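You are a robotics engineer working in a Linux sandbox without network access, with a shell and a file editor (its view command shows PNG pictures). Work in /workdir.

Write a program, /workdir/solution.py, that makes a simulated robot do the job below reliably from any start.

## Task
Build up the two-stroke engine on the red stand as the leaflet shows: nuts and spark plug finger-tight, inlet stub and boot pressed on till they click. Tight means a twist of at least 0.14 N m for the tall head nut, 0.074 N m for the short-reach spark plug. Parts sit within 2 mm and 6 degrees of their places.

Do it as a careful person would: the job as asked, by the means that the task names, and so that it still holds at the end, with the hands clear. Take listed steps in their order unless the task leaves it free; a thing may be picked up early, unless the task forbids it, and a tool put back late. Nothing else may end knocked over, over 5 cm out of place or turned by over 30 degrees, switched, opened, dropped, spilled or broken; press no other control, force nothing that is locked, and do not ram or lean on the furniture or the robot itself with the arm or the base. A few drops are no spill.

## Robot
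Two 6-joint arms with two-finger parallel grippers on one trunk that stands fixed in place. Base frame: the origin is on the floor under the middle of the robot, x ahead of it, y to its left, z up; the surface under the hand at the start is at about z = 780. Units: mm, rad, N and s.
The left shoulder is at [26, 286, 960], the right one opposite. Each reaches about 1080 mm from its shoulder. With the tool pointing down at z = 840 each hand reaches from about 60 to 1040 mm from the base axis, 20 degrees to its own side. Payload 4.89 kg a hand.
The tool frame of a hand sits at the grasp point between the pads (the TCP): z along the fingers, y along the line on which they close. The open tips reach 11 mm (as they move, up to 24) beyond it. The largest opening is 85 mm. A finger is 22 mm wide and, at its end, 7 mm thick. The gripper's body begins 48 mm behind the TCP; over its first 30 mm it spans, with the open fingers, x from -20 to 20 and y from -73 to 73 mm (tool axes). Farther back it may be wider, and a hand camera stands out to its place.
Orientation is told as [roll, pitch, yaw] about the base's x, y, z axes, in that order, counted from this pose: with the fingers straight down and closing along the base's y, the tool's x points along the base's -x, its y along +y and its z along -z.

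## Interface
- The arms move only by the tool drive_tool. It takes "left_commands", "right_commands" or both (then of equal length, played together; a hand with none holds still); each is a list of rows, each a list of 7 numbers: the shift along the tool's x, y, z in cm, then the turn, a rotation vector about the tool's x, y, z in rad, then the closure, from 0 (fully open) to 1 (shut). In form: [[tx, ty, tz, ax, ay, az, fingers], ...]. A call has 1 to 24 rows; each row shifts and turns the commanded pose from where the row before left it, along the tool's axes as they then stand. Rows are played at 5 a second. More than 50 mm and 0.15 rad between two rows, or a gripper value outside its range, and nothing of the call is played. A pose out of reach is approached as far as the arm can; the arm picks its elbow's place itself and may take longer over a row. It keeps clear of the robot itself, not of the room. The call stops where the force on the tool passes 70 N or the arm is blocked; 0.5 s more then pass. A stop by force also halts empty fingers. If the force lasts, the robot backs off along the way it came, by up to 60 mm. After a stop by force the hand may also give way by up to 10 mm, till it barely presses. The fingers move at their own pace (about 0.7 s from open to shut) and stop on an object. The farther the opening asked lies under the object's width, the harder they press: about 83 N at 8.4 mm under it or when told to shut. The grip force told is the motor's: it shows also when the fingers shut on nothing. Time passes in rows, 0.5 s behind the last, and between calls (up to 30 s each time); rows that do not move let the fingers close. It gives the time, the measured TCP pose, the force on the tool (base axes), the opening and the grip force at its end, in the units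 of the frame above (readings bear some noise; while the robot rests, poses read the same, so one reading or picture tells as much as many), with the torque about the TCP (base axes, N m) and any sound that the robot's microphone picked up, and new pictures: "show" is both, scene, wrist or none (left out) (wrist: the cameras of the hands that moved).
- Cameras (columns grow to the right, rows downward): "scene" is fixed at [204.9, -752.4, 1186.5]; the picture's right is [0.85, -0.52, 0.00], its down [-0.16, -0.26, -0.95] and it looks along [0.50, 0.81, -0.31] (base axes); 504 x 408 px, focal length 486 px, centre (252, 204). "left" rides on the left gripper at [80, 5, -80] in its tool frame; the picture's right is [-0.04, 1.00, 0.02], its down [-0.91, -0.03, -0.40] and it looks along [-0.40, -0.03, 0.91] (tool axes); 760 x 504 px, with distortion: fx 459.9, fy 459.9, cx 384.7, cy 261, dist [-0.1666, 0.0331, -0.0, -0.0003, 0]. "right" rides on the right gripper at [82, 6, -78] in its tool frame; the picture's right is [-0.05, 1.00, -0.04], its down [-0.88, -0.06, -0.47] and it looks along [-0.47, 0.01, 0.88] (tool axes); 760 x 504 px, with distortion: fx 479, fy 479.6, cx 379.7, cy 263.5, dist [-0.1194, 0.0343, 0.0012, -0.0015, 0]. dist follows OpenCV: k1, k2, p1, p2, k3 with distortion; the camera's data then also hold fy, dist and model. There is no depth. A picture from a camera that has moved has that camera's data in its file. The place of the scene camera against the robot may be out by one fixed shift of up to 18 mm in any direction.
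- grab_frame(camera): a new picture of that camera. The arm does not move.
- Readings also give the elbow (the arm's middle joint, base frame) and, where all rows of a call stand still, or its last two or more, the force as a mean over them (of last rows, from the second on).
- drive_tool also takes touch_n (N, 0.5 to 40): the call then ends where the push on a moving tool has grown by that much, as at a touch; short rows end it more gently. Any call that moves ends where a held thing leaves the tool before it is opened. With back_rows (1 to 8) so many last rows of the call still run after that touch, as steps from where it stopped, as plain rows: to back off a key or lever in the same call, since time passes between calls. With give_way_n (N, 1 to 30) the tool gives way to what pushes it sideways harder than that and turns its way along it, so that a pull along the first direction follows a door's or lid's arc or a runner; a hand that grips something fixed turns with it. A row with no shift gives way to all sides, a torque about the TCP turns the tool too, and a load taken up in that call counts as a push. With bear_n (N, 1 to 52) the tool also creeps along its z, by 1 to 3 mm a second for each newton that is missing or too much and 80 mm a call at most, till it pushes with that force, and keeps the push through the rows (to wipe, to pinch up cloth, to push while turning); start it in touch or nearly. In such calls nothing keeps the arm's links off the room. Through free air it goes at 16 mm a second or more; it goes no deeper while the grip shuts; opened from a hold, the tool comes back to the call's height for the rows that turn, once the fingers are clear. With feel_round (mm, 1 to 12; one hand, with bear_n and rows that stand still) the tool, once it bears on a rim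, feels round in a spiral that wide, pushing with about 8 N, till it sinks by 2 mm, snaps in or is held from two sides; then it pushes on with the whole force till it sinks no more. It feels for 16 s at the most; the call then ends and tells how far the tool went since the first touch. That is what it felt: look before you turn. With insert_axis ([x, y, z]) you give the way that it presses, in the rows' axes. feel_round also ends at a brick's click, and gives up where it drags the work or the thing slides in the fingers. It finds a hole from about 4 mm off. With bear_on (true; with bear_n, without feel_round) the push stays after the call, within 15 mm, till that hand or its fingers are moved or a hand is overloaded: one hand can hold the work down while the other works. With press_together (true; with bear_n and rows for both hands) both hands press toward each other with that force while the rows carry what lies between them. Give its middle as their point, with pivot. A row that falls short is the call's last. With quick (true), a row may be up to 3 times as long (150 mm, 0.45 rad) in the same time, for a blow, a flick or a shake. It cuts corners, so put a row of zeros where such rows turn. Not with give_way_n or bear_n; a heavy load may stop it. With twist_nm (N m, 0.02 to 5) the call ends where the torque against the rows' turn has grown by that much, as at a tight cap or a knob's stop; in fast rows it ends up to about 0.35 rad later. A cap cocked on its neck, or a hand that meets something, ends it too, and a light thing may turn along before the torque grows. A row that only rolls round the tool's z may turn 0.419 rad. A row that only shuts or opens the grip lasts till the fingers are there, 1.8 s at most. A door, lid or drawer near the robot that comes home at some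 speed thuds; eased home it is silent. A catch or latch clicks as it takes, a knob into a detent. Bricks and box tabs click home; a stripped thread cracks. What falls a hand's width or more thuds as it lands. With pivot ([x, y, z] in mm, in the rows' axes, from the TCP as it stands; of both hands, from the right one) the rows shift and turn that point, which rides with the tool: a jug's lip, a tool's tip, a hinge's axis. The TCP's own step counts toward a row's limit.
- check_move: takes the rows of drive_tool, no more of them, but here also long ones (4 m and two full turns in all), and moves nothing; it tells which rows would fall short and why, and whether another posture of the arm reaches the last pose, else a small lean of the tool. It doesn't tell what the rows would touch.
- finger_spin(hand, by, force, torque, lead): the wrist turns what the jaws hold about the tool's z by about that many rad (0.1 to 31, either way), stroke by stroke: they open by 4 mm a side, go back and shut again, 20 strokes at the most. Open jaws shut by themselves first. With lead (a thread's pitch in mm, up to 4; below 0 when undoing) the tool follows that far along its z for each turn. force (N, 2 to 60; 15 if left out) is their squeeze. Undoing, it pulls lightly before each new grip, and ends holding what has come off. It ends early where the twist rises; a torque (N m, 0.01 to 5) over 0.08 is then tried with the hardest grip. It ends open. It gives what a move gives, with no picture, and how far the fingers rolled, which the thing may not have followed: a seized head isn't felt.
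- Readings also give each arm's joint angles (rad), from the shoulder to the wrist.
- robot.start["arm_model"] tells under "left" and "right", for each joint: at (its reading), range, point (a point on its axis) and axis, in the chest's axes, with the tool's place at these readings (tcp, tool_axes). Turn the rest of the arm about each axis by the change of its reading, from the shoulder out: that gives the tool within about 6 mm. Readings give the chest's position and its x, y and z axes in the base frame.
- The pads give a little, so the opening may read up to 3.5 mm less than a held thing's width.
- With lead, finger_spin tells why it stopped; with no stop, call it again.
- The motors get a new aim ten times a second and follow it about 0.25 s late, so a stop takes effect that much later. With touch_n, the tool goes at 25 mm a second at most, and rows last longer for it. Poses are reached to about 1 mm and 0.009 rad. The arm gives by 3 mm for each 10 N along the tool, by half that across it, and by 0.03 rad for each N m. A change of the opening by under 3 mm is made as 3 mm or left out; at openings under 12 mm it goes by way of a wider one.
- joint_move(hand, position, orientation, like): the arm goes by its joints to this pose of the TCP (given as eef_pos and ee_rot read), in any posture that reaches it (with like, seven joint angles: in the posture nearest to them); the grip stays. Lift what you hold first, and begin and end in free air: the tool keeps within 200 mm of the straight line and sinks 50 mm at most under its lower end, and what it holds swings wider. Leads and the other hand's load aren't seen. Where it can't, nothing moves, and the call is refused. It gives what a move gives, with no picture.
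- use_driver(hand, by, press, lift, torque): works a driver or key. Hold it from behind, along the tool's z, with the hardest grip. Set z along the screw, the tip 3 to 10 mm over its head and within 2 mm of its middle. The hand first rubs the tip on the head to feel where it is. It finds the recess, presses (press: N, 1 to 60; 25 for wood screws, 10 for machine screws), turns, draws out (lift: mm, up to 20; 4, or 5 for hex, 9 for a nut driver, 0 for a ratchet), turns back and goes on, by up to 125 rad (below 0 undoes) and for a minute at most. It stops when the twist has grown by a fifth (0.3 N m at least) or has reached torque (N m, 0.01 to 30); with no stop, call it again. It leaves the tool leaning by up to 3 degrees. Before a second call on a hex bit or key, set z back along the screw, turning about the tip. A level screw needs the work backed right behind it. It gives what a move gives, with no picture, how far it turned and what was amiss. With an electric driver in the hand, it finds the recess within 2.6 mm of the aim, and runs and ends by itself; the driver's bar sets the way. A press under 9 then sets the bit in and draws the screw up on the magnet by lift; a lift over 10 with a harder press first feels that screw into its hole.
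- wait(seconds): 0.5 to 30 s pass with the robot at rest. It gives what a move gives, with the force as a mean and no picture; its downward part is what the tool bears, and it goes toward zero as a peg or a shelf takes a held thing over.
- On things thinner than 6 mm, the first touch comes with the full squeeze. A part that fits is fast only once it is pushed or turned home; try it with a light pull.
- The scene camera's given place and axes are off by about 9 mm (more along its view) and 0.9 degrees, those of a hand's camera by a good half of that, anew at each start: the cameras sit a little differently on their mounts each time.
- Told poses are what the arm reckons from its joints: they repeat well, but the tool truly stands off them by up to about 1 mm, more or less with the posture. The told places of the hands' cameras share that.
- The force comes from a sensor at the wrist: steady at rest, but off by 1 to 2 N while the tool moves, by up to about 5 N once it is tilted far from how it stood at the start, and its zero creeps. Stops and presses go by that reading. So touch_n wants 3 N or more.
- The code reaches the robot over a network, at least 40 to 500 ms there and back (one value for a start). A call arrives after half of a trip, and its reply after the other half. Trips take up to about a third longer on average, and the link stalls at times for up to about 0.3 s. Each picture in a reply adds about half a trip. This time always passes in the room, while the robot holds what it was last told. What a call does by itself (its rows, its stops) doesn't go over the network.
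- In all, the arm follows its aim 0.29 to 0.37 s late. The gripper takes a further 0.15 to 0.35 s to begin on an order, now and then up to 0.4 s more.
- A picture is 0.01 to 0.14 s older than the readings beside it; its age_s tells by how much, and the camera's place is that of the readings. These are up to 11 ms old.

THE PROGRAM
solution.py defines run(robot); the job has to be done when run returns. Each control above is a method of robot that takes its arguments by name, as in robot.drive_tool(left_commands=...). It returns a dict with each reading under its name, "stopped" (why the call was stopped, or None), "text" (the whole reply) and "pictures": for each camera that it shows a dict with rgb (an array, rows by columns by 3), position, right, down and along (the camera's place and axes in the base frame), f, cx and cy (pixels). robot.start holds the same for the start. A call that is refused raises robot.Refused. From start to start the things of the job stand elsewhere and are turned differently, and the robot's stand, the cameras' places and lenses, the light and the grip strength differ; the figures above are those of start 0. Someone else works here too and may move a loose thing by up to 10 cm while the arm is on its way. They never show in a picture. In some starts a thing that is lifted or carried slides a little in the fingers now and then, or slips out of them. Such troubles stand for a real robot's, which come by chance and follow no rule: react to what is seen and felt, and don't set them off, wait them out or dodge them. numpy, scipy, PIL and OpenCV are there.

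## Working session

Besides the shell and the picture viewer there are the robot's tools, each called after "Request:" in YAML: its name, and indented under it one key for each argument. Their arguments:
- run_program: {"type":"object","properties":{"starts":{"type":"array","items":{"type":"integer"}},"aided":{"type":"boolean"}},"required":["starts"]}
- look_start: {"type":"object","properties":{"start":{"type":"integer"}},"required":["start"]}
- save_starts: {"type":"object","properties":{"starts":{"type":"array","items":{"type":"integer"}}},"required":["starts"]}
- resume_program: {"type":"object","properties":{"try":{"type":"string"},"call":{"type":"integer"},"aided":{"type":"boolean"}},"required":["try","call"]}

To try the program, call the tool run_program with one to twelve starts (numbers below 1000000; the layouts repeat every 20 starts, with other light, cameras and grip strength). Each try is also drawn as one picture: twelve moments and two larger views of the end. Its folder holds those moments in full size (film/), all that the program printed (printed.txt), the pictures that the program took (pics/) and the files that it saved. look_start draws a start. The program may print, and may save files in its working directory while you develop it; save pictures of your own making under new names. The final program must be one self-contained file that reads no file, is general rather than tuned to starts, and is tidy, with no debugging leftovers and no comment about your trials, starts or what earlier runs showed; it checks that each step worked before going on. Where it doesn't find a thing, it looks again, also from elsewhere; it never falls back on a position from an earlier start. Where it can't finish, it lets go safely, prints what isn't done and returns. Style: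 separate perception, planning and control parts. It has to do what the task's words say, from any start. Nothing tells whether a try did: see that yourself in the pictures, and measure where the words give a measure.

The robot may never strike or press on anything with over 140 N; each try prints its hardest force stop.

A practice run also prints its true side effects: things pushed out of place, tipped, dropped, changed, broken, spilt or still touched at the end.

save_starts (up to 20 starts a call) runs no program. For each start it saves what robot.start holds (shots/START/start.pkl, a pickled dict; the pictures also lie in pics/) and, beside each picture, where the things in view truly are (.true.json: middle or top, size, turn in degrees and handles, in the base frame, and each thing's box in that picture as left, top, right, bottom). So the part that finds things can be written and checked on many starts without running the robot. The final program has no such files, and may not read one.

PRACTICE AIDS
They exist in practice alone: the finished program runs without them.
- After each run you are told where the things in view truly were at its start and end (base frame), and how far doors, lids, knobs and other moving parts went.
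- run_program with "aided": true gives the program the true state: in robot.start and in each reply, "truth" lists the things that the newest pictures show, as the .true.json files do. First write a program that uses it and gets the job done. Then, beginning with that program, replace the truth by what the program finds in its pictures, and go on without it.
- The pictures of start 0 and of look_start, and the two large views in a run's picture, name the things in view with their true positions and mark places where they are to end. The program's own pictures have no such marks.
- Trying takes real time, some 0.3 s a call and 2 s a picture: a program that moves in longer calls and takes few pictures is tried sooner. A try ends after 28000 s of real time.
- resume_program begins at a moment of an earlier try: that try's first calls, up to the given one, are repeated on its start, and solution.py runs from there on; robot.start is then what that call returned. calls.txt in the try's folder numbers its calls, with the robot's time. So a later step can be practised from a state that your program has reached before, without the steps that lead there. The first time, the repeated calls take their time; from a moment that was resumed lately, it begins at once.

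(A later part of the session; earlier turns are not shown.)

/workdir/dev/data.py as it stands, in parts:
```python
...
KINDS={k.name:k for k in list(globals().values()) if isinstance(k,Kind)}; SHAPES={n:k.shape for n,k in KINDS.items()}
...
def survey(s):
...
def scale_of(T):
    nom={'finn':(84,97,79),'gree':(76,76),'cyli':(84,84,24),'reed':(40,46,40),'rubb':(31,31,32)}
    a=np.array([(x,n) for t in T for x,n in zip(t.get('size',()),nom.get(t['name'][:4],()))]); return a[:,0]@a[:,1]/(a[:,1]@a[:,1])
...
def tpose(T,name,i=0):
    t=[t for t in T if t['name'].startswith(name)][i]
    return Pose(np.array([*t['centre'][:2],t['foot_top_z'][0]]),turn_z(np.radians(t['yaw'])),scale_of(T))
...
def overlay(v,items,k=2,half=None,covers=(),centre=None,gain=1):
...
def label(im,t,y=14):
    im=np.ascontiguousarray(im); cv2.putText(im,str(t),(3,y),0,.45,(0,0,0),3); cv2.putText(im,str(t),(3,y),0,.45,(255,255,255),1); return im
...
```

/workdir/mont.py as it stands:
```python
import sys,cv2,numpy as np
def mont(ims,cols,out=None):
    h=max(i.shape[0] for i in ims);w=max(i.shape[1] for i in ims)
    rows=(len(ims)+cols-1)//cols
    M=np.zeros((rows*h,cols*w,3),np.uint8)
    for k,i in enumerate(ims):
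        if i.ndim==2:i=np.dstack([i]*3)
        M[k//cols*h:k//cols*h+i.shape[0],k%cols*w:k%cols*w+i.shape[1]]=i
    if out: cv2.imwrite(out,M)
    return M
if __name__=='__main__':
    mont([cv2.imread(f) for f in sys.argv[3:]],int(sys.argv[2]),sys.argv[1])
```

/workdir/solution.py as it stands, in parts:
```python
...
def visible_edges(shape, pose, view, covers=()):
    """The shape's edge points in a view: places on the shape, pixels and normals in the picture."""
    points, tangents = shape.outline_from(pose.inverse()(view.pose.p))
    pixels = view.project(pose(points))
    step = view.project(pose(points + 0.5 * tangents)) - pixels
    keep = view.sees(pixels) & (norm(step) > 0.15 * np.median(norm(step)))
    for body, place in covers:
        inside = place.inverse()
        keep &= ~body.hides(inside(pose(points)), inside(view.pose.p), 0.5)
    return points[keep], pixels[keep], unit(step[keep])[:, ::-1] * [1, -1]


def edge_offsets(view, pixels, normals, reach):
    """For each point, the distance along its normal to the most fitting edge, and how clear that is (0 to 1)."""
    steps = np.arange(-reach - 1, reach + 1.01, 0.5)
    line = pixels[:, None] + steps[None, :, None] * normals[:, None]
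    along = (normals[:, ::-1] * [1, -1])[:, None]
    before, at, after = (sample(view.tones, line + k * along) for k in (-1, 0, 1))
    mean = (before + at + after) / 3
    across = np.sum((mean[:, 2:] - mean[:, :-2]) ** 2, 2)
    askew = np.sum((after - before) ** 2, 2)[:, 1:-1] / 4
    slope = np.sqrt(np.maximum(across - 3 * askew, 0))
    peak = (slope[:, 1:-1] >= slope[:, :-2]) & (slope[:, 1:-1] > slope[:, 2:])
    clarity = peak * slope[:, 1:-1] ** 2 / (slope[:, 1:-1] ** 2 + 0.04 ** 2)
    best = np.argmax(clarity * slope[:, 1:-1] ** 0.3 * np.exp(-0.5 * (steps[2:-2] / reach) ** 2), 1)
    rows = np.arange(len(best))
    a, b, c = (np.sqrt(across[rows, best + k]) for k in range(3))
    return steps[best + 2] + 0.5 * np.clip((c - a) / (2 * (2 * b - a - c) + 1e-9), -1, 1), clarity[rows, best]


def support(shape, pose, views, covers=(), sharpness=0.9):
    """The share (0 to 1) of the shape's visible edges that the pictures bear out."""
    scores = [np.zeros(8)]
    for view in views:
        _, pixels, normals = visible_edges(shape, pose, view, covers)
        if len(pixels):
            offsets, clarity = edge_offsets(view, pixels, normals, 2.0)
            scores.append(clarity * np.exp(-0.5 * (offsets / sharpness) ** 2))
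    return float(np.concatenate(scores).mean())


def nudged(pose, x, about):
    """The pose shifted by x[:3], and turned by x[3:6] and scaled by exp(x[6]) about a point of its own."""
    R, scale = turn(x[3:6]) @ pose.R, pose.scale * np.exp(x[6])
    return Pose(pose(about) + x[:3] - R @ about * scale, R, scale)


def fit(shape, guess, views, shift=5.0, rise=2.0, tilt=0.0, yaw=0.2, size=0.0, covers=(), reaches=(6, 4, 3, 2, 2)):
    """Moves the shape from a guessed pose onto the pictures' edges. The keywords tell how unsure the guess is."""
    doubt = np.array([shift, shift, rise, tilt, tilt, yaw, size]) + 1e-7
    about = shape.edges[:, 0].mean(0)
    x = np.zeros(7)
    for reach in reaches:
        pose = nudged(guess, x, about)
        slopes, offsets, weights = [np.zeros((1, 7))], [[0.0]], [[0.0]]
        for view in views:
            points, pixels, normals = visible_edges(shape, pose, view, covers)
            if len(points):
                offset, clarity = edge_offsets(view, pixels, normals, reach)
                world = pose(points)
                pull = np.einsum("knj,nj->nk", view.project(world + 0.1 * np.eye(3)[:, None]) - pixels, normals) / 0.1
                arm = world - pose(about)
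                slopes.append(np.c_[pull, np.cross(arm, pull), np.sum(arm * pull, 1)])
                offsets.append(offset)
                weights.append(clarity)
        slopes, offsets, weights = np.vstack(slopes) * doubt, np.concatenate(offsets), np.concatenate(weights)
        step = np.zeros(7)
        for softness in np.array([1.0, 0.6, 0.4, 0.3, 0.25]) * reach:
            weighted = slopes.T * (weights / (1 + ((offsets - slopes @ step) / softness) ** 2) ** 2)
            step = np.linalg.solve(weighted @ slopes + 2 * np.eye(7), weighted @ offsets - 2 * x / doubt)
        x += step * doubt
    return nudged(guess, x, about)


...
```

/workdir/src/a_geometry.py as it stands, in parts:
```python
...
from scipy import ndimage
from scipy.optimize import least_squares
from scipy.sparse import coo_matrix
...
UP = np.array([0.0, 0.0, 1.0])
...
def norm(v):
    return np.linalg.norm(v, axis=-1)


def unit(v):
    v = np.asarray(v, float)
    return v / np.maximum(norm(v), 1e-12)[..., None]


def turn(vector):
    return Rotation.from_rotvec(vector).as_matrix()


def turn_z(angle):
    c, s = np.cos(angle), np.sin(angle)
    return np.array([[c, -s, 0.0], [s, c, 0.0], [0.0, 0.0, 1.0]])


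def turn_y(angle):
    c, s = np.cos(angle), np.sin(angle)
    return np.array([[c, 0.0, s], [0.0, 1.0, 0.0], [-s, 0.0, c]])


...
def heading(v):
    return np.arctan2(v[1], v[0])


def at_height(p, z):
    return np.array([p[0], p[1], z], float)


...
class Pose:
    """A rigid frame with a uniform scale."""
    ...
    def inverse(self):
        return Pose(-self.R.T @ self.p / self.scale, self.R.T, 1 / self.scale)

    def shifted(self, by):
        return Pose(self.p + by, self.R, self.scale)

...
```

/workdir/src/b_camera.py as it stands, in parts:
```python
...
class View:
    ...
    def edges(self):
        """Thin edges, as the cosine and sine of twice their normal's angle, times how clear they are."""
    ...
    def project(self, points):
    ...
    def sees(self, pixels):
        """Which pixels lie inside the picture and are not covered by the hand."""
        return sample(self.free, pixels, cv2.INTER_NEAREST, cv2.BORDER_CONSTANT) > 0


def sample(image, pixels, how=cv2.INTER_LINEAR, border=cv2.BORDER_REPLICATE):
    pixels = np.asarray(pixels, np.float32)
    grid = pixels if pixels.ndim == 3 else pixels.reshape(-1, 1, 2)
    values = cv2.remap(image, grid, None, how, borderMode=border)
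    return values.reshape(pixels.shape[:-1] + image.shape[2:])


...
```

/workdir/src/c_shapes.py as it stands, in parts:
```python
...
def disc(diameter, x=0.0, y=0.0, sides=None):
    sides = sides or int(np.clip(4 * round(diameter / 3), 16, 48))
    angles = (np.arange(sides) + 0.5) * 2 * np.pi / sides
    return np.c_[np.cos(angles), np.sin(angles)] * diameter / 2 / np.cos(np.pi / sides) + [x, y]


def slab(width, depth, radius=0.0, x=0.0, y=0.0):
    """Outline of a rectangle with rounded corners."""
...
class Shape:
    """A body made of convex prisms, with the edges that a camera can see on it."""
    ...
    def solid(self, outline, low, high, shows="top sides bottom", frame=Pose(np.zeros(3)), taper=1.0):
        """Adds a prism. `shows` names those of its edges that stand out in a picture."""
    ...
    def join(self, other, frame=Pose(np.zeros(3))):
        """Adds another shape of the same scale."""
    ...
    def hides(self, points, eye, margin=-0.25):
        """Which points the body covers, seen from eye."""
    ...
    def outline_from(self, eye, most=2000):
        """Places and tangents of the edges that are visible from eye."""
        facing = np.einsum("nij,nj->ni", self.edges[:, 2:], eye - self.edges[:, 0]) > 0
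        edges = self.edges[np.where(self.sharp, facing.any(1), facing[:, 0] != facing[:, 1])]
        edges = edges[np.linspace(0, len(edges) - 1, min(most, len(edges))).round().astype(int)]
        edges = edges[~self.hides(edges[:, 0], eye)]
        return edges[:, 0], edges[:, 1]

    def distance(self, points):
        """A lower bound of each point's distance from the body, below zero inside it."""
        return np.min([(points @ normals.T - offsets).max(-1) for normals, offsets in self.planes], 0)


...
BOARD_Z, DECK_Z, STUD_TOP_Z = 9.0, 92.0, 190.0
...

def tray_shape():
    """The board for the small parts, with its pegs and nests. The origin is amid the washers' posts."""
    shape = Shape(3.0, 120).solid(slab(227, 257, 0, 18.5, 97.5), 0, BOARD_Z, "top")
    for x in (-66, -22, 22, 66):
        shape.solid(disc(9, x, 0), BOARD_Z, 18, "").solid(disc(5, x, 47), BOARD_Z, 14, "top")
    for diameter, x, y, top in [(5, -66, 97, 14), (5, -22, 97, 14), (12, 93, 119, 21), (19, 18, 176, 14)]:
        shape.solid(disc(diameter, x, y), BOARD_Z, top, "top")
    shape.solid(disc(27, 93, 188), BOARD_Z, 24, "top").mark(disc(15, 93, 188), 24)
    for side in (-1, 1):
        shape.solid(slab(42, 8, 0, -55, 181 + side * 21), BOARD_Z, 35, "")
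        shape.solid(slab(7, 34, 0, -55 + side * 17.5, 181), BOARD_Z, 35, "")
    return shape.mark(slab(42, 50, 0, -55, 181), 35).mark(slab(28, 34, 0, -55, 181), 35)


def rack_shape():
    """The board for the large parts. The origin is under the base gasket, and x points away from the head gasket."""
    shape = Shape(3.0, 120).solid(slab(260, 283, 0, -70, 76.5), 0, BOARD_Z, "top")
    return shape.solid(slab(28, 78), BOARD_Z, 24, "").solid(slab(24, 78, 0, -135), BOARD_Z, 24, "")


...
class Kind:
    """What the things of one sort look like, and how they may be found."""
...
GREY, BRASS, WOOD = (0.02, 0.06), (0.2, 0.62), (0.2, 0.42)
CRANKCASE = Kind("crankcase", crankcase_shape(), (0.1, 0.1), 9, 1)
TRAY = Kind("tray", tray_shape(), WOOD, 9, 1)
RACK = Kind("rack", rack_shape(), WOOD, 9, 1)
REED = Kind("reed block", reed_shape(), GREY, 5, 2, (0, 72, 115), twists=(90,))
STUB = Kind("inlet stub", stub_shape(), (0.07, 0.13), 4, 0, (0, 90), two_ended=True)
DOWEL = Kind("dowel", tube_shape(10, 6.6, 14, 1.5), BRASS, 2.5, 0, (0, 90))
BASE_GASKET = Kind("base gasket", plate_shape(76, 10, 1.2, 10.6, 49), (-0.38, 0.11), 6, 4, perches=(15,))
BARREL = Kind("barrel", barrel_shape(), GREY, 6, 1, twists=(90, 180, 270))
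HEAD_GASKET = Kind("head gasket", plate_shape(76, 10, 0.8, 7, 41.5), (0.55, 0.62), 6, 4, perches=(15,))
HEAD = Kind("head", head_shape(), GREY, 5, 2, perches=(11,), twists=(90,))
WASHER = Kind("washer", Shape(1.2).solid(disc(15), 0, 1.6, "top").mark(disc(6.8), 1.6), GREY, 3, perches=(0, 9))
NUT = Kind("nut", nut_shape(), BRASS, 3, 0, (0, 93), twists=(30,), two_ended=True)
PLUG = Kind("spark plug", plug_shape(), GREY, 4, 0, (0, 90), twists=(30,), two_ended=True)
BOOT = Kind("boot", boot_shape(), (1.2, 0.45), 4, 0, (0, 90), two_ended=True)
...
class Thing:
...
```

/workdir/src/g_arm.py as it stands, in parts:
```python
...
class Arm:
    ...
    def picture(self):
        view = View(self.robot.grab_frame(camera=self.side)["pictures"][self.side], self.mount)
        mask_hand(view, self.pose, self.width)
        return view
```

```bash
cd /workdir && python3 - <<'E'
s=open('src/c_shapes.py').read()
a=s.index('def tray_shape'); b=s.index('def rack_shape')
s=s[:a]+'''def tray_shape():
    """The board for the small parts, with its pegs and nests. The origin is amid the washers' posts."""
    shape = Shape(3.0, 120).solid(slab(229, 259, 0, 18.5, 99), 0, BOARD_Z, "top")
    for x in (-66, -22, 22, 66):
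        shape.solid(disc(13, x, 0), BOARD_Z, 18, "").solid(disc(4.5, x, 47.5), BOARD_Z, 16.5, "")
    for diameter, x, y, top in [(4, -66, 97, 15), (4, -22, 97, 15), (10, 92, 119, 18.5), (18, 18.5, 177, 14),
                                (24.5, 92.5, 187, 21.5)]:
        shape.solid(disc(diameter, x, y), BOARD_Z, top, "top")
    for side in (-1, 1):
        shape.solid(slab(6.5, 39.5, 0, -53.5 + side * 16.5, 177.5), BOARD_Z, 35.5, "top")
        shape.solid(slab(26.5, 6.5, 0, -53.5, 177.5 + side * 19), BOARD_Z, 28.5, "top")
    return shape


'''+s[b:]
open('src/c_shapes.py','w').write(s)
E
cat > src/d_fit.py <<'E'
# =====================================================================================
# Perception: laying shapes over pictures
# =====================================================================================

def visible_edges(shape, pose, view, covers=()):
    """The shape's edge points in a view: places on the shape, pixels and normals in the picture."""
    points, tangents = shape.outline_from(pose.inverse()(view.pose.p))
    pixels = view.project(pose(points))
    step = view.project(pose(points + 0.5 * tangents)) - pixels
    keep = view.sees(pixels) & (norm(step) > 0.05 * view.focal[0] / norm(pose.p - view.pose.p))
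    for body, place in covers:
        inside = place.inverse()
        keep &= ~body.hides(inside(pose(points)), inside(view.pose.p))
    return points[keep], pixels[keep], unit(step[keep])[:, ::-1] * [1, -1]


def edge_offsets(view, pixels, normals, reach):
    """For each point, the distance along its normal to the most fitting edge, and how clear that is (0 to 1)."""
    steps = np.arange(-reach - 1, reach + 1.01, 0.5)
    line = pixels[:, None] + steps[None, :, None] * normals[:, None]
    along = (normals[:, ::-1] * [1, -1])[:, None]
    before, at, after = (sample(view.tones, line + k * along) for k in (-1, 0, 1))
    mean = (before + at + after) / 3
    across = np.sum((mean[:, 2:] - mean[:, :-2]) ** 2, 2)
    askew = np.sum((after - before) ** 2, 2)[:, 1:-1] / 4
    slope = np.sqrt(np.maximum(across - 3 * askew, 0))
    peak = (slope[:, 1:-1] >= slope[:, :-2]) & (slope[:, 1:-1] > slope[:, 2:])
    clarity = peak * slope[:, 1:-1] ** 2 / (slope[:, 1:-1] ** 2 + 0.04 ** 2)
    best = np.argmax(clarity * slope[:, 1:-1] ** 0.3 * np.exp(-0.5 * (steps[2:-2] / reach) ** 2), 1)
    rows = np.arange(len(best))
    a, b, c = (np.sqrt(across[rows, best + k]) for k in range(3))
    return steps[best + 2] + 0.5 * np.clip((c - a) / (2 * (2 * b - a - c) + 1e-9), -1, 1), clarity[rows, best]


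def support(shape, pose, views, covers=(), sharpness=0.9):
    """The share (0 to 1) of the shape's visible edges that the pictures bear out."""
    scores = [np.zeros(8)]
    for view in views:
        _, pixels, normals = visible_edges(shape, pose, view, covers)
        if len(pixels):
            offsets, clarity = edge_offsets(view, pixels, normals, 2.0)
            scores.append(clarity * np.exp(-0.5 * (offsets / sharpness) ** 2))
    return float(np.concatenate(scores).mean())


def likeness(kind, pose, views):
    """How well (0 to 1) the colour seen there suits the kind."""
    points = pose(kind.middle + 0.8 * (kind.shape.skin[::3] - kind.middle))
    pixels = [view.project(points) for view in views]
    colours = np.vstack([sample(view.rgb, at)[view.sees(at)] for view, at in zip(views, pixels)])
    if not len(colours):
        return 0.0
    r, g, b = np.median(colours, 0)
    tint = np.array([r - g, (r + g) / 2 - b]) / ((r + g + b) / 3 + 10)
    return float(np.exp(-(norm(tint - kind.tint) / (0.42 + 0.3 * norm(kind.tint))) ** 4))


def nudged(pose, x, about):
    """The pose shifted by x[:3], and turned by x[3:6] and scaled by exp(x[6]) about a point of its own."""
    R, scale = turn(x[3:6]) @ pose.R, pose.scale * np.exp(x[6])
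    return Pose(pose(about) + x[:3] - R @ about * scale, R, scale)


def leeway(shift, spin, size=0.0, axes=np.eye(3)):
    """How far a guessed pose may be off: along three axes, about them, and in its scale."""
    return block_diag(axes * shift, axes * spin, size)


def fit(shape, guess, views, doubt, covers=(), reaches=(6, 4, 3, 2, 2), about=None):
    """Moves the shape from a guessed pose onto the pictures' edges, within the leeway `doubt`."""
    about = shape.edges[:, 0].mean(0) if about is None else about
    x = np.zeros(7)
    for reach in reaches:
        pose = nudged(guess, doubt @ x, about)
        slopes, offsets, weights = [np.zeros((1, 7))], [[0.0]], [[0.0]]
        for view in views:
            points, pixels, normals = visible_edges(shape, pose, view, covers)
            if len(points):
                offset, clarity = edge_offsets(view, pixels, normals, reach)
                world = pose(points)
                pull = np.einsum("knj,nj->nk", view.project(world + 0.1 * np.eye(3)[:, None]) - pixels, normals) / 0.1
                arm = world - pose(about)
                slopes.append(np.c_[pull, np.cross(arm, pull), np.sum(arm * pull, 1)])
                offsets.append(offset)
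                weights.append(clarity)
        slopes, offsets, weights = np.vstack(slopes) @ doubt, np.concatenate(offsets), np.concatenate(weights)
        step = np.zeros(7)
        for softness in np.array([1.0, 0.6, 0.4, 0.3, 0.25]) * reach:
            weighted = slopes.T * (weights / (1 + ((offsets - slopes @ step) / softness) ** 2) ** 2)
            step = np.linalg.solve(weighted @ slopes + 4 * np.eye(7), weighted @ offsets - 4 * x)
        x += step
    return nudged(guess, doubt @ x, about)


E
cat > src/e_search.py <<'E'
# =====================================================================================
# Perception: finding things
# =====================================================================================

def grid(centre, reach, step):
    """Level places in a rectangle round the centre."""
    xs, ys = (np.arange(-(r // step), r // step + 1) * step for r in np.broadcast_to(reach, 2))
    return centre + np.stack(np.meshgrid(xs, ys, [0.0]), -1).reshape(-1, 3)


def resting(kind, R, scale, perch=0.0):
    """The pose in which a thing, turned so, rests on level ground with its middle over the origin."""
    pose = Pose(-R @ kind.middle * scale, R, scale)
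    return pose.shifted(UP * (perch * scale - pose(kind.shape.skin)[:, 2].min()))


def stances(kind, scale):
    """All the ways in which a thing may stand or lie."""
    poses = []
    for tilt in np.radians(kind.tilts):
        sector = 2 * np.pi if tilt else 2 * np.pi / kind.folds if kind.folds else 0.0
        count = max(1, round(sector * (kind.height / 2 if tilt else kind.radius) / (1.5 * kind.step)))
        for perch in kind.perches:
            poses += [resting(kind, turn_z(sector * k / count) @ turn_y(tilt), scale, perch) for k in range(count)]
    return poses


def busiest(kind, places, views, share):
    """That share of the places at which the pictures show the most edges."""
    total, seen = np.zeros(len(places)), np.full(len(places), 0.3)
    for view in views:
        pixels = view.project(places + kind.middle)
        size = int(max(2 * kind.radius, kind.height) * view.focal[0] / norm(places.mean(0) - view.pose.p)) + 3
        total += np.sqrt(np.abs(sample(cv2.blur(norm(view.edges) ** 2, (size, size)), pixels))) * view.sees(pixels)
        seen += view.sees(pixels)
    return places[np.argsort(-total / seen)[:max(400, int(share * len(places)))]]


def sweep(shape, poses, places, views, step, count):
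    """Tries every pose at every place, and returns the best few, no two of them close together."""
    scores = np.zeros((len(places), len(poses)))
    seen = np.full(len(places), 0.7)
    tiles = np.unique((places[:, :2] - places[:, :2].min(0)) // 130, axis=0, return_inverse=True)[1].ravel()
    for view in views:
        grain = view.grain(round(max(1.0, 0.6 * step * view.focal[0] / norm(places.mean(0) - view.pose.p)), 1))
        inside = view.sees(view.project(places))
        seen += inside
        for tile in np.unique(tiles[inside]):
            members = np.flatnonzero(inside & (tiles == tile))
            middle = places[members].mean(0)
            for k, pose in enumerate(poses):
                points, tangents = shape.outline_from(pose.inverse()(view.pose.p - middle), shape.detail)
                points, ahead = pose(points), pose(points + tangents)
                angles = 2 * heading((view.project(middle + ahead) - view.project(middle + points)).T)
                found = sample(grain, view.project(places[members, None] + points))
                scores[members, k] -= (found[..., 0] @ np.cos(angles) + found[..., 1] @ np.sin(angles)) / len(points)
    best, rating = scores.argmax(1), scores.max(1) / seen
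    found = []
    while len(found) < count and rating.max() > 0:
        k = rating.argmax()
        found.append(poses[best[k]].shifted(places[k]))
        rating[norm(places - places[k]) < 2.5 * step] = 0
    return found


def rated(kind, pose, views, covers=()):
    return Thing(kind, pose, support(kind.shape, pose, views, covers) * likeness(kind, pose, views))


def best_of(things):
    return max(things, key=lambda thing: thing.score)


def refine(kind, guess, views, covers=(), rise=2.0, tilt=0.05):
    """The thing that the pictures show near the guessed pose."""
    doubt = leeway((4, 4, rise), (tilt, tilt, 0.2))
    return rated(kind, fit(kind.shape, guess, views, doubt, covers, (8, 5, 3, 2, 2)), views, covers)


def right_way_round(thing, views, covers=(), **how):
    """Chooses among the poses in which the thing would look nearly the same."""
    kind = thing.kind
    flips = [turn_y(np.pi)] * kind.two_ended
    for turns in (flips, [turn_z(angle) for angle in np.radians(kind.twists)]):
        guesses = [thing.pose @ Pose(kind.middle - R @ kind.middle, R) for R in turns]
        thing = best_of([thing] + [refine(kind, guess, views, covers, **how) for guess in guesses])
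    return thing


def candidates(kind, places, views, scale, count, covers=()):
    """The likeliest things of a kind that rest at any of these places."""
    guesses = sweep(kind.shape, stances(kind, scale), busiest(kind, places, views, 0.2), views, kind.step, 2 * count + 4)
    things = sorted((refine(kind, guess, views, covers) for guess in guesses), key=lambda thing: -thing.score)
    return [right_way_round(thing, views, covers) for thing in things[:count + 2]]


def overlap(one, other):
    """Whether the two things would have to share some space."""
    def within(a, b):
        core = a.pose(a.kind.middle + 0.7 * (a.kind.shape.skin - a.kind.middle))
        return np.mean(b.kind.shape.distance(b.pose.inverse()(core)) < 1) > 0.25
    return within(one, other) or within(other, one)


def find_things(wanted, places_for, views, scale, known=(), covers=()):
    """Finds up to so many things of each kind, leaving out those known already."""
    found = []
    seen = [thing for kind, count in wanted.items()
            for thing in candidates(kind, places_for(kind.step), views, scale, count, covers)]
    for thing in sorted(seen, key=lambda thing: -thing.score):
        room = sum(other.kind is thing.kind for other in found) < wanted[thing.kind]
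        if room and not any(overlap(thing, other) for other in [*found, *known]):
            found.append(thing)
    return found


E
cd dev && cat > t6.py <<'E'
from data import *
for s in map(int,sys.argv[1:]):
    V,T=survey(s); sc=scale_of(T); t0=time.time()
    v=V[1]; keep=v.mount.error; v.mount.error=Pose(np.zeros(3))
    G=sweep(CRANKCASE.shape,stances(CRANKCASE,1.0),busiest(CRANKCASE,grid(np.array([600,0,780.]),(260,240),9),[v],0.5),[v],9,6)
    C=sorted([rated(CRANKCASE,fit(CRANKCASE.shape,g,[v],leeway((9,9,0),(0,0,.2),.05),reaches=(12,9,6,4,3,2)),[v]) for g in G],key=lambda t:-t.score)
    v.mount.error=keep; t1=time.time()
    B=[v for v in V if v.side=='right' and v.tag in('board','engine')]
    G=sweep(CRANKCASE.shape,[Pose(np.zeros(3),C[0].pose.R,k) for k in (.95,1,1.05)],grid(C[0].pose.p,30,6),B,6,2)
    E=best_of([rated(CRANKCASE,fit(CRANKCASE.shape,g,B,leeway((9,9,9),(0,0,.2),.05),reaches=(12,9,6,4,3,2,2)),B) for g in G]); t2=time.time()
    B=B[:5]
    G=sweep(TRAY.shape,stances(TRAY,E.pose.scale),grid(E.pose([250,-100,0]),150,9),B[:1]+B[3:4],9,4)
    Y=sorted([refine(TRAY,g,B,rise=.5,tilt=0) for g in G],key=lambda t:-t.score); t3=time.time()
    print(s,[round(c.score,2) for c in C[:3]],C[0].pose.p-E.pose.p,'E %.2f'%E.score,E.pose.p,'%.0f s %.3f %.3f'%(np.degrees(E.pose.yaw),E.pose.scale,sc),'tray',[round(c.score,2) for c in Y[:2]],(E.pose.inverse()@Y[0].pose).p,'%.0f'%np.degrees((E.pose.inverse()@Y[0].pose).yaw),'g',E.pose.inverse()(tpose(T,'gree').p),'t %.0f %.0f %.0f'%(t1-t0,t2-t1,t3-t2),flush=True)
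    pickle.dump([(t.pose.p,t.pose.R,t.pose.scale) for t in (E,Y[0])],open(f'cal/w{s}.pkl','wb'))
E
export OMP_NUM_THREADS=1; (python3 t6.py 0 1 2 3 4 5 6 7 8 9 > /tmp/a &  python3 t6.py 10 11 12 13 14 15 16 17 18 19 > /tmp/b; wait); cat /tmp/a /tmp/b
```

```text
Traceback (most recent call last):
  File "/workdir/dev/t6.py", line 6, in <module>
    C=sorted([rated(CRANKCASE,fit(CRANKCASE.shape,g,[v],leeway((9,9,0),(0,0,.2),.05),reaches=(12,9,6,4,3,2)),[v]) for g in G],key=lambda t:-t.score)
                                                        ~~~~~~^^^^^^^^^^^^^^^^^^^^^^
  File "/workdir/src/d_fit.py", line 66, in leeway
    return block_diag(axes * shift, axes * spin, size)
           ^^^^^^^^^^
NameError: name 'block_diag' is not defined
Traceback (most recent call last):
  File "/workdir/dev/t6.py", line 6, in <module>
    C=sorted([rated(CRANKCASE,fit(CRANKCASE.shape,g,[v],leeway((9,9,0),(0,0,.2),.05),reaches=(12,9,6,4,3,2)),[v]) for g in G],key=lambda t:-t.score)
                                                        ~~~~~~^^^^^^^^^^^^^^^^^^^^^^
  File "/workdir/src/d_fit.py", line 66, in leeway
    return block_diag(axes * shift, axes * spin, size)
           ^^^^^^^^^^
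NameError: name 'block_diag' is not defined
```

```bash
cd /workdir && sed -i 's/^from scipy.optimize import least_squares/from scipy.linalg import block_diag\nfrom scipy.optimize import least_squares/' src/a_geometry.py && cd dev && cat > all.sh <<'E'
#!/bin/bash
export OMP_NUM_THREADS=1 OPENBLAS_NUM_THREADS=1; cd /workdir/dev
python3 $1 0 1 2 3 4 5 6 7 8 9 > /tmp/a 2>&1 &  python3 $1 10 11 12 13 14 15 16 17 18 19 > /tmp/b 2>&1; wait; cat /tmp/a /tmp/b
E
chmod +x all.sh; ./all.sh t6.py
```

```text
0 [0.76, 0.24, 0.23] [-12.13  -7.38  11.1 ] E 0.78 [636.14  33.6  779.56] -82 s 0.944 0.944 tray [0.67, 0.29] [ 231.89 -129.84    0.73] -4 g [-190.01 -112.96   25.88] t 4 3 7
1 [0.8, 0.25, 0.24] [ -3.44 -10.31   2.95] E 0.76 [482.47 130.7  785.22] -84 s 0.941 0.941 tray [0.73, 0.48] [ 233.48 -142.87    0.01] -9 g [-178.78 -133.83   22.09] t 3 1 3
2 [0.79, 0.32, 0.26] [ 6.41  8.55 -2.95] E 0.27 [470.62 -43.51 771.31] -88 s 1.056 1.069 tray [0.18, 0.16] [229.9  -63.94   0.33] 2 g [-184.56  -56.17   34.75] t 1 1 3
3 [0.8, 0.28, 0.28] [-26.91 -12.73  20.52] E 0.79 [682.63  14.94 771.89] -92 s 0.941 0.941 tray [0.77, 0.77] [ 283.67 -133.48    0.83] 2 g [-229.56 -100.17   23.51] t 2 1 4
4 [0.64, 0.64, 0.64] [-4.23 -2.5  -5.59] E 0.72 [710.33 -32.51 780.07] -96 s 1.040 1.043 tray [0.74, 0.34] [ 242.95 -108.64    0.73] -2 g [-224.65  -77.19   22.05] t 2 1 6
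5 [0.73, 0.22, 0.22] [-6.94 -1.77  2.73] E 0.64 [673.17 -53.82 785.99] -103 s 0.938 0.939 tray [0.73, 0.46] [ 251.77 -120.17    0.16] -5 g [-234.04 -127.37   26.66] t 5 1 5
6 [0.8, 0.27, 0.26] [-2.86 -0.51 11.  ] E 0.75 [503.78   7.18 776.1 ] -97 s 0.941 0.941 tray [0.75, 0.37] [ 256.5  -111.17    0.24] -1 g [-218.16 -125.59   26.45] t 2 1 7
7 [0.75, 0.75, 0.24] [-11.54  -4.8    0.66] E 0.72 [671.5   80.41 783.86] -93 s 0.977 0.975 tray [0.74, 0.36] [ 230.51 -122.68    0.53] -4 g [-182.12 -105.41   22.66] t 3 1 5
8 [0.66, 0.25, 0.2] [-3.15 -9.2   9.5 ] E 0.71 [584.03 107.57 772.46] -79 s 1.000 1.000 tray [0.67, 0.27] [ 260.22 -133.79    0.25] 3 g [-205.41 -114.54   22.53] t 2 1 4
9 [0.81, 0.37, 0.32] [-0.28 -7.59  6.47] E 0.78 [474.35 116.36 779.04] -86 s 0.975 0.975 tray [0.7, 0.34] [ 228.82 -136.21   -0.  ] -3 g [-190.81 -115.99   23.55] t 2 1 4
10 [0.77, 0.77, 0.29] [ -9.48 -14.64  -1.25] E 0.72 [672.91  50.19 775.96] -107 s 1.055 1.056 tray [0.7, 0.3] [ 270.   -133.5     0.52] 9 g [-203.65 -169.56   22.8 ] t 2 1 3
11 [0.76, 0.76, 0.35] [-5.19 -3.69  3.98] E 0.77 [624.84 -49.15 782.77] -68 s 0.958 0.961 tray [0.64, 0.42] [ 228.26 -190.88    0.57] -14 g [-222.17  -52.5    25.29] t 4 1 8
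12 [0.7, 0.7, 0.27] [1.35 6.44 4.68] E 0.72 [767.14 -23.33 781.65] -32 s 0.947 0.945 tray [0.46, 0.24] [ 160.87 -224.34    0.73] 126 g [-258.63  114.61   24.65] t 3 2 4
13 [0.76, 0.26, 0.24] [ -2.53 -19.74   5.05] E 0.20 [448.1   83.23 791.05] -86 s 0.970 0.927 tray [0.11, 0.09] [372.66 -60.    -0.31] 85 g [-202.43 -121.89    6.13] t 1 1 4
14 [0.82, 0.24, 0.23] [ 1.35  3.23 -5.48] E 0.80 [453.2   12.85 788.36] -100 s 0.956 0.957 tray [0.69, 0.3] [ 291.2  -100.28    0.63] 12 g [-169.3  -199.57   25.78] t 3 2 5
15 [0.53, 0.24, 0.24] [ 2.87 -2.2  -6.74] E 0.73 [653.76  78.52 787.28] -84 s 0.984 0.988 tray [0.72, 0.48] [ 256.8  -166.18    0.46] 2 g [-201.18 -127.6    21.05] t 2 1 7
16 [0.73, 0.73, 0.3] [ 9.66  6.69 -7.37] E 0.72 [696.22  23.53 783.69] -86 s 1.020 1.021 tray [0.77, 0.35] [ 231.32 -142.43    0.6 ] -3 g [-181.52 -113.2    21.88] t 4 1 4
17 [0.75, 0.75, 0.46] [-17.39  -1.89   4.68] E 0.73 [763.07 -96.02 772.93] -74 s 1.019 1.024 tray [0.48, 0.3] [ 291.89 -101.25    0.21] 153 g [-232.63  -29.51   23.63] t 3 1 4
18 [0.78, 0.32, 0.24] [ -8.48 -12.97   8.84] E 0.75 [645.36  90.26 772.64] -85 s 1.006 1.002 tray [0.7, 0.7] [ 271.41 -106.16   -0.19] 9 g [-179.71 -103.9    24.21] t 3 1 4
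19 [0.65, 0.27, 0.25] [-5.98  2.76 -1.76] E 0.71 [684.27 -76.36 784.59] -34 s 0.976 0.975 tray [0.44, 0.29] [ 216.6  -200.92    0.53] 132 g [-287.66   56.61   21.94] t 2 1 4
```

```bash
cd /workdir && python3 - <<'E'
s=open('src/c_shapes.py').read()
a=s.index('def tray_shape'); b=s.index('def rack_shape')
s=s[:a]+'''def tray_shape():
    """The board for the small parts, with its posts, pegs and nests."""
    shape = Shape(3.0, 120).solid(slab(229, 259), 0, BOARD_Z, "top")
    for x in (-84.5, -40.5, 3.5, 47.5):
        shape.solid(disc(13, x, -99), BOARD_Z, 18, "").solid(disc(4.5, x, -51.5), BOARD_Z, 16.5, "")
    for diameter, x, y, top in [(4, -84.5, -2, 15), (4, -40.5, -2, 15), (10, 73.5, 20, 18.5), (18, 0, 78, 14),
                                (24.5, 74, 88, 21.5)]:
        shape.solid(disc(diameter, x, y), BOARD_Z, top, "top")
    for side in (-1, 1):
        shape.solid(slab(6.5, 39.5, 0, -72 + side * 16.5, 78.5), BOARD_Z, 35.5, "top")
        shape.solid(slab(26.5, 6.5, 0, -72, 78.5 + side * 19), BOARD_Z, 28.5, "top")
    return shape


'''+s[b:]
s=s.replace('TRAY = Kind("tray", tray_shape(), WOOD, 9, 1)','TRAY = Kind("tray", tray_shape(), WOOD, 9, 4, twists=(90, 180, 270))')
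open('src/c_shapes.py','w').write(s)
s=open('dev/t6.py').read()
s=s.replace("[Pose(np.zeros(3),C[0].pose.R,k) for k in (.95,1,1.05)],grid(C[0].pose.p,30,6)","[Pose(UP*z,C[0].pose.R,k) for k in (.95,1,1.05) for z in range(-18,19,6)],grid(at_height(C[0].pose.p,780),42,6)")
s=s.replace("grid(E.pose([250,-100,0]),150,9)","grid(E.pose.p+[0,-290,0],(220,150),9)").replace("key=lambda t:-t.score); t3","key=lambda t:-t.score); Y[0]=right_way_round(Y[0],B,rise=.5,tilt=0); t3")
s=s[:s.index("    print(s,")]+"""    print(s,'E %.2f'%E.score,'tray',[round(c.score,2) for c in Y[:2]],Y[0].pose.p-E.pose.p,'%.0f'%np.degrees(Y[0].pose.yaw),[(tpose(T,n).p-E.pose.p)[:2].round() for n in ('gree','copp','finn','cyli')],flush=True)\n"""+s[s.index("    pickle.dump"):]
open('dev/t6.py','w').write(s)
E
dev/all.sh t6.py
cat > dev/t7.py <<'E'
from data import *
N={'reed':REED,'gree':BASE_GASKET,'finn':BARREL,'copp':HEAD_GASKET,'cyli':HEAD,'holl':DOWEL,'head':WASHER,'rubb':STUB,'tall':NUT}
for s in map(int,sys.argv[1:]):
    V,T=survey(s); t0=time.time(); E,Y=[Pose(*x) for x in pickle.load(open(f'cal/w{s}.pkl','rb'))]
    def places(step):
        P=grid(np.zeros(3),(190,205),step); on=(np.abs(P[:,:2])<[114,129]).all(1); P[:,2]=9*on; return Y(P)
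    B=[v for v in V if v.side=='right' and v.tag=='board']
    F=find_things({REED:1,STUB:1,DOWEL:3,WASHER:5,NUT:5,PLUG:1,BOOT:1},places,B,E.scale); t1=time.time()
    B=[v for v in V if v.side=='left' and v.tag=='board']
    F+=find_things({BASE_GASKET:1,HEAD_GASKET:1,BARREL:1,HEAD:1},lambda st:grid(E.p+[-30,260,9],(240,170),st),B,E.scale)
    o=[]
    for k in [REED,STUB,DOWEL,WASHER,NUT,PLUG,BOOT,BASE_GASKET,HEAD_GASKET,BARREL,HEAD]:
        o.append(k.name[:2].upper())
        for f in F:
            if f.kind is k:
                d=min([norm(np.array(t['centre'])-f.middle) for t in T if N.get(t['name'][:4]) is k]+[999])
                o.append('%.0f'%(f.score*100)+('' if d<8 or d==999 else '?'))
    print(s,' '.join(o),'t %.0f %.0f'%(t1-t0,time.time()-t1),flush=True)
    pickle.dump([(f.kind.name,f.pose.p,f.pose.R,f.pose.scale,f.score) for f in F],open(f'cal/f{s}.pkl','wb'))
E
dev/all.sh t7.py
```

```text
0 E 0.78 tray [0.31, 0.19] [  -8.88 -259.39   -0.  ] -176 [array([-131.,  162.]), array([-144.,  289.]), array([ 58., 169.]), array([-26., 298.])]
1 E 0.76 tray [0.73, 0.32] [ -20.78 -254.6     0.03] -94 [array([-141.,  155.]), array([-157.,  267.]), array([ 35., 187.]), array([-30., 286.])]
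2 E 0.77 tray [0.13, 0.11] [  42.33 -267.91    0.1 ] 92 [array([-67., 193.]), array([-72., 323.]), array([ 72., 199.]), array([ 82., 328.])]
3 E 0.79 tray [0.77, 0.28] [ -41.55 -278.98    0.86] -90 [array([-87., 219.]), array([-79., 335.]), array([ 92., 219.]), array([ 53., 343.])]
4 E 0.72 tray [0.74, 0.32] [ -38.49 -273.04    0.85] -98 [array([-56., 241.]), array([-36., 369.]), array([ 57., 200.]), array([107., 345.])]
5 E 0.64 tray [0.73, 0.26] [ -79.56 -249.42    0.17] -108 [array([-67., 241.]), array([-42., 369.]), array([117., 152.]), array([ 82., 346.])]
6 E 0.75 tray [0.36, 0.35] [-113.78 -246.52    0.3 ] 82 [array([-91., 219.]), array([-71., 335.]), array([ 58., 146.]), array([ 48., 326.])]
7 E 0.72 tray [0.74, 0.31] [ -39.32 -248.86    0.58] -98 [array([-93., 184.]), array([-87., 304.]), array([ 94., 202.]), array([ 41., 313.])]
8 E 0.71 tray [0.29, 0.27] [  -0.5  -264.38   -0.71] -166 [array([-151.,  180.]), array([-173.,  301.]), array([ 36., 240.]), array([-55., 328.])]
9 E 0.78 tray [0.27, 0.23] [  -6.92 -233.74   -0.48] -180 [array([-124.,  179.]), array([-132.,  309.]), array([ 76., 173.]), array([ 11., 318.])]
10 E 0.72 tray [0.7, 0.25] [-117.52 -264.7     0.61] -98 [array([-108.,  258.]), array([-82., 373.]), array([ 67., 186.]), array([ 41., 347.])]
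11 E 0.77 tray [0.29, 0.26] [  -6.63 -264.65   -0.27] -172 [array([-127.,  178.]), array([-148.,  307.]), array([ 14., 201.]), array([-11., 318.])]
12 E 0.72 tray [0.29, 0.16] [ -61.27 -263.23    0.11] -176 [array([-151.,  221.]), array([-153.,  341.]), array([ 33., 192.]), array([-13., 326.])]
13 E 0.74 tray [0.56, 0.3] [ -21.86 -251.88    0.47] -91 [array([-136.,  185.]), array([-155.,  295.]), array([-22., 152.]), array([-46., 309.])]
14 E 0.80 tray [0.69, 0.27] [ -47.   -272.44    0.67] -88 [array([-160.,  192.]), array([-165.,  320.]), array([ 40., 239.]), array([-18., 334.])]
15 E 0.73 tray [0.19, 0.17] [ -13.21 -254.21    0.4 ] -172 [array([-145.,  184.]), array([-155.,  312.]), array([ 48., 156.]), array([-25., 315.])]
16 E 0.72 tray [0.29, 0.19] [-113.33 -264.01    0.87] -89 [array([-128.,  176.]), array([-137.,  310.]), array([ 75., 205.]), array([ -7., 301.])]
17 E 0.73 tray [0.64, 0.3] [-114.28 -276.51    0.17] -101 [array([-93., 220.]), array([-71., 333.]), array([ 30., 199.]), array([ 51., 312.])]
18 E 0.74 tray [0.3, 0.17] [  22.87 -290.43   -0.17] -76 [array([-120.,  171.]), array([-141.,  285.]), array([ 70., 165.]), array([-12., 304.])]
19 E 0.71 tray [0.25, 0.18] [ -32.58 -264.86   -0.05] -81 [array([-203.,  201.]), array([-235.,  318.]), array([-98., 211.]), array([-99., 362.])]
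0 RE 67 IN 69 DO 72 36? WA 84 83 83 82 26? NU 52 51 42 24? 22? SP 50 BO 69 BA HE 13? BA 80 HE 39 t 8 5
1 RE 75 IN 77 DO 58 54? WA 84 81 81 63 13? NU 54 53 51 50 35? SP 50 BO 72 BA HE BA 87 HE 66 t 9 4
2 RE 73 IN 74 DO 74 66 WA 84 83 81 81 57? NU 52 52 47 46 20? SP 46 BO 67 BA HE BA 87 HE 69 t 14 5
3 RE 72 IN 80 DO 67 35? WA 88 87 87 86 33? NU 49 47 39? 32? SP 45 BO 70 BA HE 17? BA 85 HE 62 t 9 3
4 RE 69 IN 72 DO 54 47 44? WA 83 82 81 80 NU 44 39 39 36? 24? SP 45 BO 67 BA HE BA 71 HE 63 t 8 4
5 RE 75 IN 75 DO 71 66 40? WA 85 84 84 82? 25? NU 56 55 46? 31? SP BO 70 BA HE 17? BA 72 HE 59 t 9 4
6 RE 76 IN 79 DO 65? 61 41? WA 90 89 87 86 12 NU 58? 55 54? 52? 34? SP 51 BO 71 BA HE 9? BA 85 HE 70 t 7 4
7 RE 73 IN 75 DO 58 55 WA 81 80 79 79 22? NU 50 49 45 33? SP 40 BO 72 BA HE BA 76 HE 55 t 7 4
8 RE 69 IN 69 DO 64 48 32? WA 86 85 85 84 14? NU 45 43 43 34? 33? SP 42 BO 63 BA HE BA 89 HE 65 t 7 4
9 RE 79 IN 79 DO 66 46 37? WA 51? 39? 39? 38? 38 NU 54 50 49 47 27? SP 54 BO 67 BA HE 13? BA 82 HE 62 t 8 4
10 RE 53 IN 73 DO 63 61? WA 78 76 76 74 39? NU 49 48 46 46 SP BO 63 BA HE 13? BA 84 HE 62 t 8 5
11 RE 65 IN 73 DO 57 47 WA 83 83 83 83 36? NU 53 51 51 48 22? SP 46 BO 71 BA HE 9? BA 85 HE 66 t 15 7
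12 RE 71 IN 71 DO 51 28? WA 86 85 85 37? 36? NU 46 43 41 38 32? SP 43 BO 43 BA HE 22? BA 81 HE 63 t 11 4
13 RE 65 IN 71 DO 55 54 31 WA 75 75 73 73 39 NU 45 45 43 40 SP 45 BO 73 BA HE 15? BA 82 HE 64 t 8 4
14 RE 77 IN 72 DO 68 65 37? WA 90 89 87 85 NU 48 45 43 38? 28? SP 21 BO 75 BA HE 13? BA 85 HE 61 t 9 5
15 RE 74 IN 77 DO 65 62 37? WA 17? 11 4? NU 48 47 46 44? 42? SP 52 BO 32 BA HE 21? BA 81 HE 64 t 13 6
16 RE 76 IN 49 DO 72 39? WA 83 81 81 79 16? NU 53 45 44 23? SP 29 BO 18 BA HE 15? BA 78 HE 60 t 9 5
17 RE 72 IN 75 DO 71 66 WA 83 83 83 82 24? NU 56 53 51 47 32? SP 52 BO 77 BA HE 16? BA 81 HE 60 t 9 4
18 RE 74 IN 76 DO 68 45 WA 84 83 83 83 15? NU 53 45 45 44 36? SP 49 BO 31 BA 16? HE 10? BA 72 HE 55 t 8 6
19 RE 65 IN 69 DO 52 46 30? WA 83 83 82 81 7? NU 47 44 40 31? 30? SP 44 BO 43 BA HE 17? BA 82 HE 65 t 9 5
```

```bash
cd /workdir && sed -i 's/WOOD, 9, 4, twists=(90, 180, 270))/WOOD, 9, 2, twists=(180,))/' src/c_shapes.py && sed -i 's/max(400, int(share/max(5000, int(share/' src/e_search.py && dev/all.sh t6.py | cut -c1-70 && cd dev && cat > t8.py <<'E'
from data import *
ims=[];D=[]
for s in (1,2,7,9,11,14):
    V,T=survey(s); F=[Thing(KINDS[n],Pose(p,R,k),c) for n,p,R,k,c in pickle.load(open(f'cal/f{s}.pkl','rb'))]
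    for f in [f for f in F if f.kind is NUT][:2]+[f for f in F if f.kind is PLUG]:
        B=sorted([v for v in V if v.side=='right' and v.sees(v.project(f.middle[None]))[0]],key=lambda v:norm(v.pose.p-f.middle))[:3]
        g=right_way_round(refine(f.kind,f.pose,B),B); v=B[0]
        ims.append(label(overlay(v,[(f.kind.shape,g.pose)],(7.5 if f.kind is NUT else 3.7)*norm(f.middle-v.pose.p)/v.focal[0],125),'%d %.2f t%.0f'%(s,g.score,np.degrees(g.pose.tilt))))
mont(ims,6,'/workdir/v/a.png')
E
python3 t8.py
```

```text
0 E 0.78 tray [0.67, 0.25] [   4.38 -244.57    0.79] -86 [array([-131.
1 E 0.76 tray [0.73, 0.29] [ -20.78 -254.6     0.03] -94 [array([-141.
2 E 0.77 tray [0.73, 0.24] [  36.92 -262.68    0.65] -85 [array([-67.,
3 E 0.79 tray [0.77, 0.31] [ -41.55 -278.98    0.86] -90 [array([-87.,
4 E 0.72 tray [0.74, 0.26] [ -38.49 -273.04    0.85] -98 [array([-56.,
5 E 0.64 tray [0.73, 0.26] [ -79.56 -249.42    0.17] -108 [array([-67.
6 E 0.75 tray [0.36, 0.33] [-113.78 -246.52    0.3 ] 82 [array([-91., 
7 E 0.72 tray [0.74, 0.31] [ -39.32 -248.86    0.58] -98 [array([-93.,
8 E 0.71 tray [0.67, 0.27] [  17.82 -274.71    0.28] -76 [array([-151.
9 E 0.78 tray [0.7, 0.29] [ -22.08 -248.1     0.01] -90 [array([-124.,
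10 E 0.72 tray [0.7, 0.25] [-117.52 -264.7     0.61] -98 [array([-108.
11 E 0.77 tray [0.64, 0.29] [   9.45 -276.32    0.63] -82 [array([-127
12 E 0.72 tray [0.68, 0.27] [ -77.23 -250.54    0.74] -86 [array([-151
13 E 0.74 tray [0.56, 0.31] [ -21.86 -251.88    0.48] -91 [array([-136
14 E 0.80 tray [0.69, 0.27] [ -47.   -272.44    0.67] -88 [array([-160
15 E 0.73 tray [0.72, 0.19] [ -38.49 -272.54    0.49] -82 [array([-145
16 E 0.72 tray [0.77, 0.31] [ -26.94 -262.53    0.67] -89 [array([-128
17 E 0.73 tray [0.64, 0.3] [-114.28 -276.51    0.17] -101 [array([-93.
18 E 0.74 tray [0.7, 0.29] [  19.29 -275.9    -0.21] -76 [array([-120.
19 E 0.71 tray [0.65, 0.27] [ -30.78 -276.96    0.37] -81 [array([-203
```

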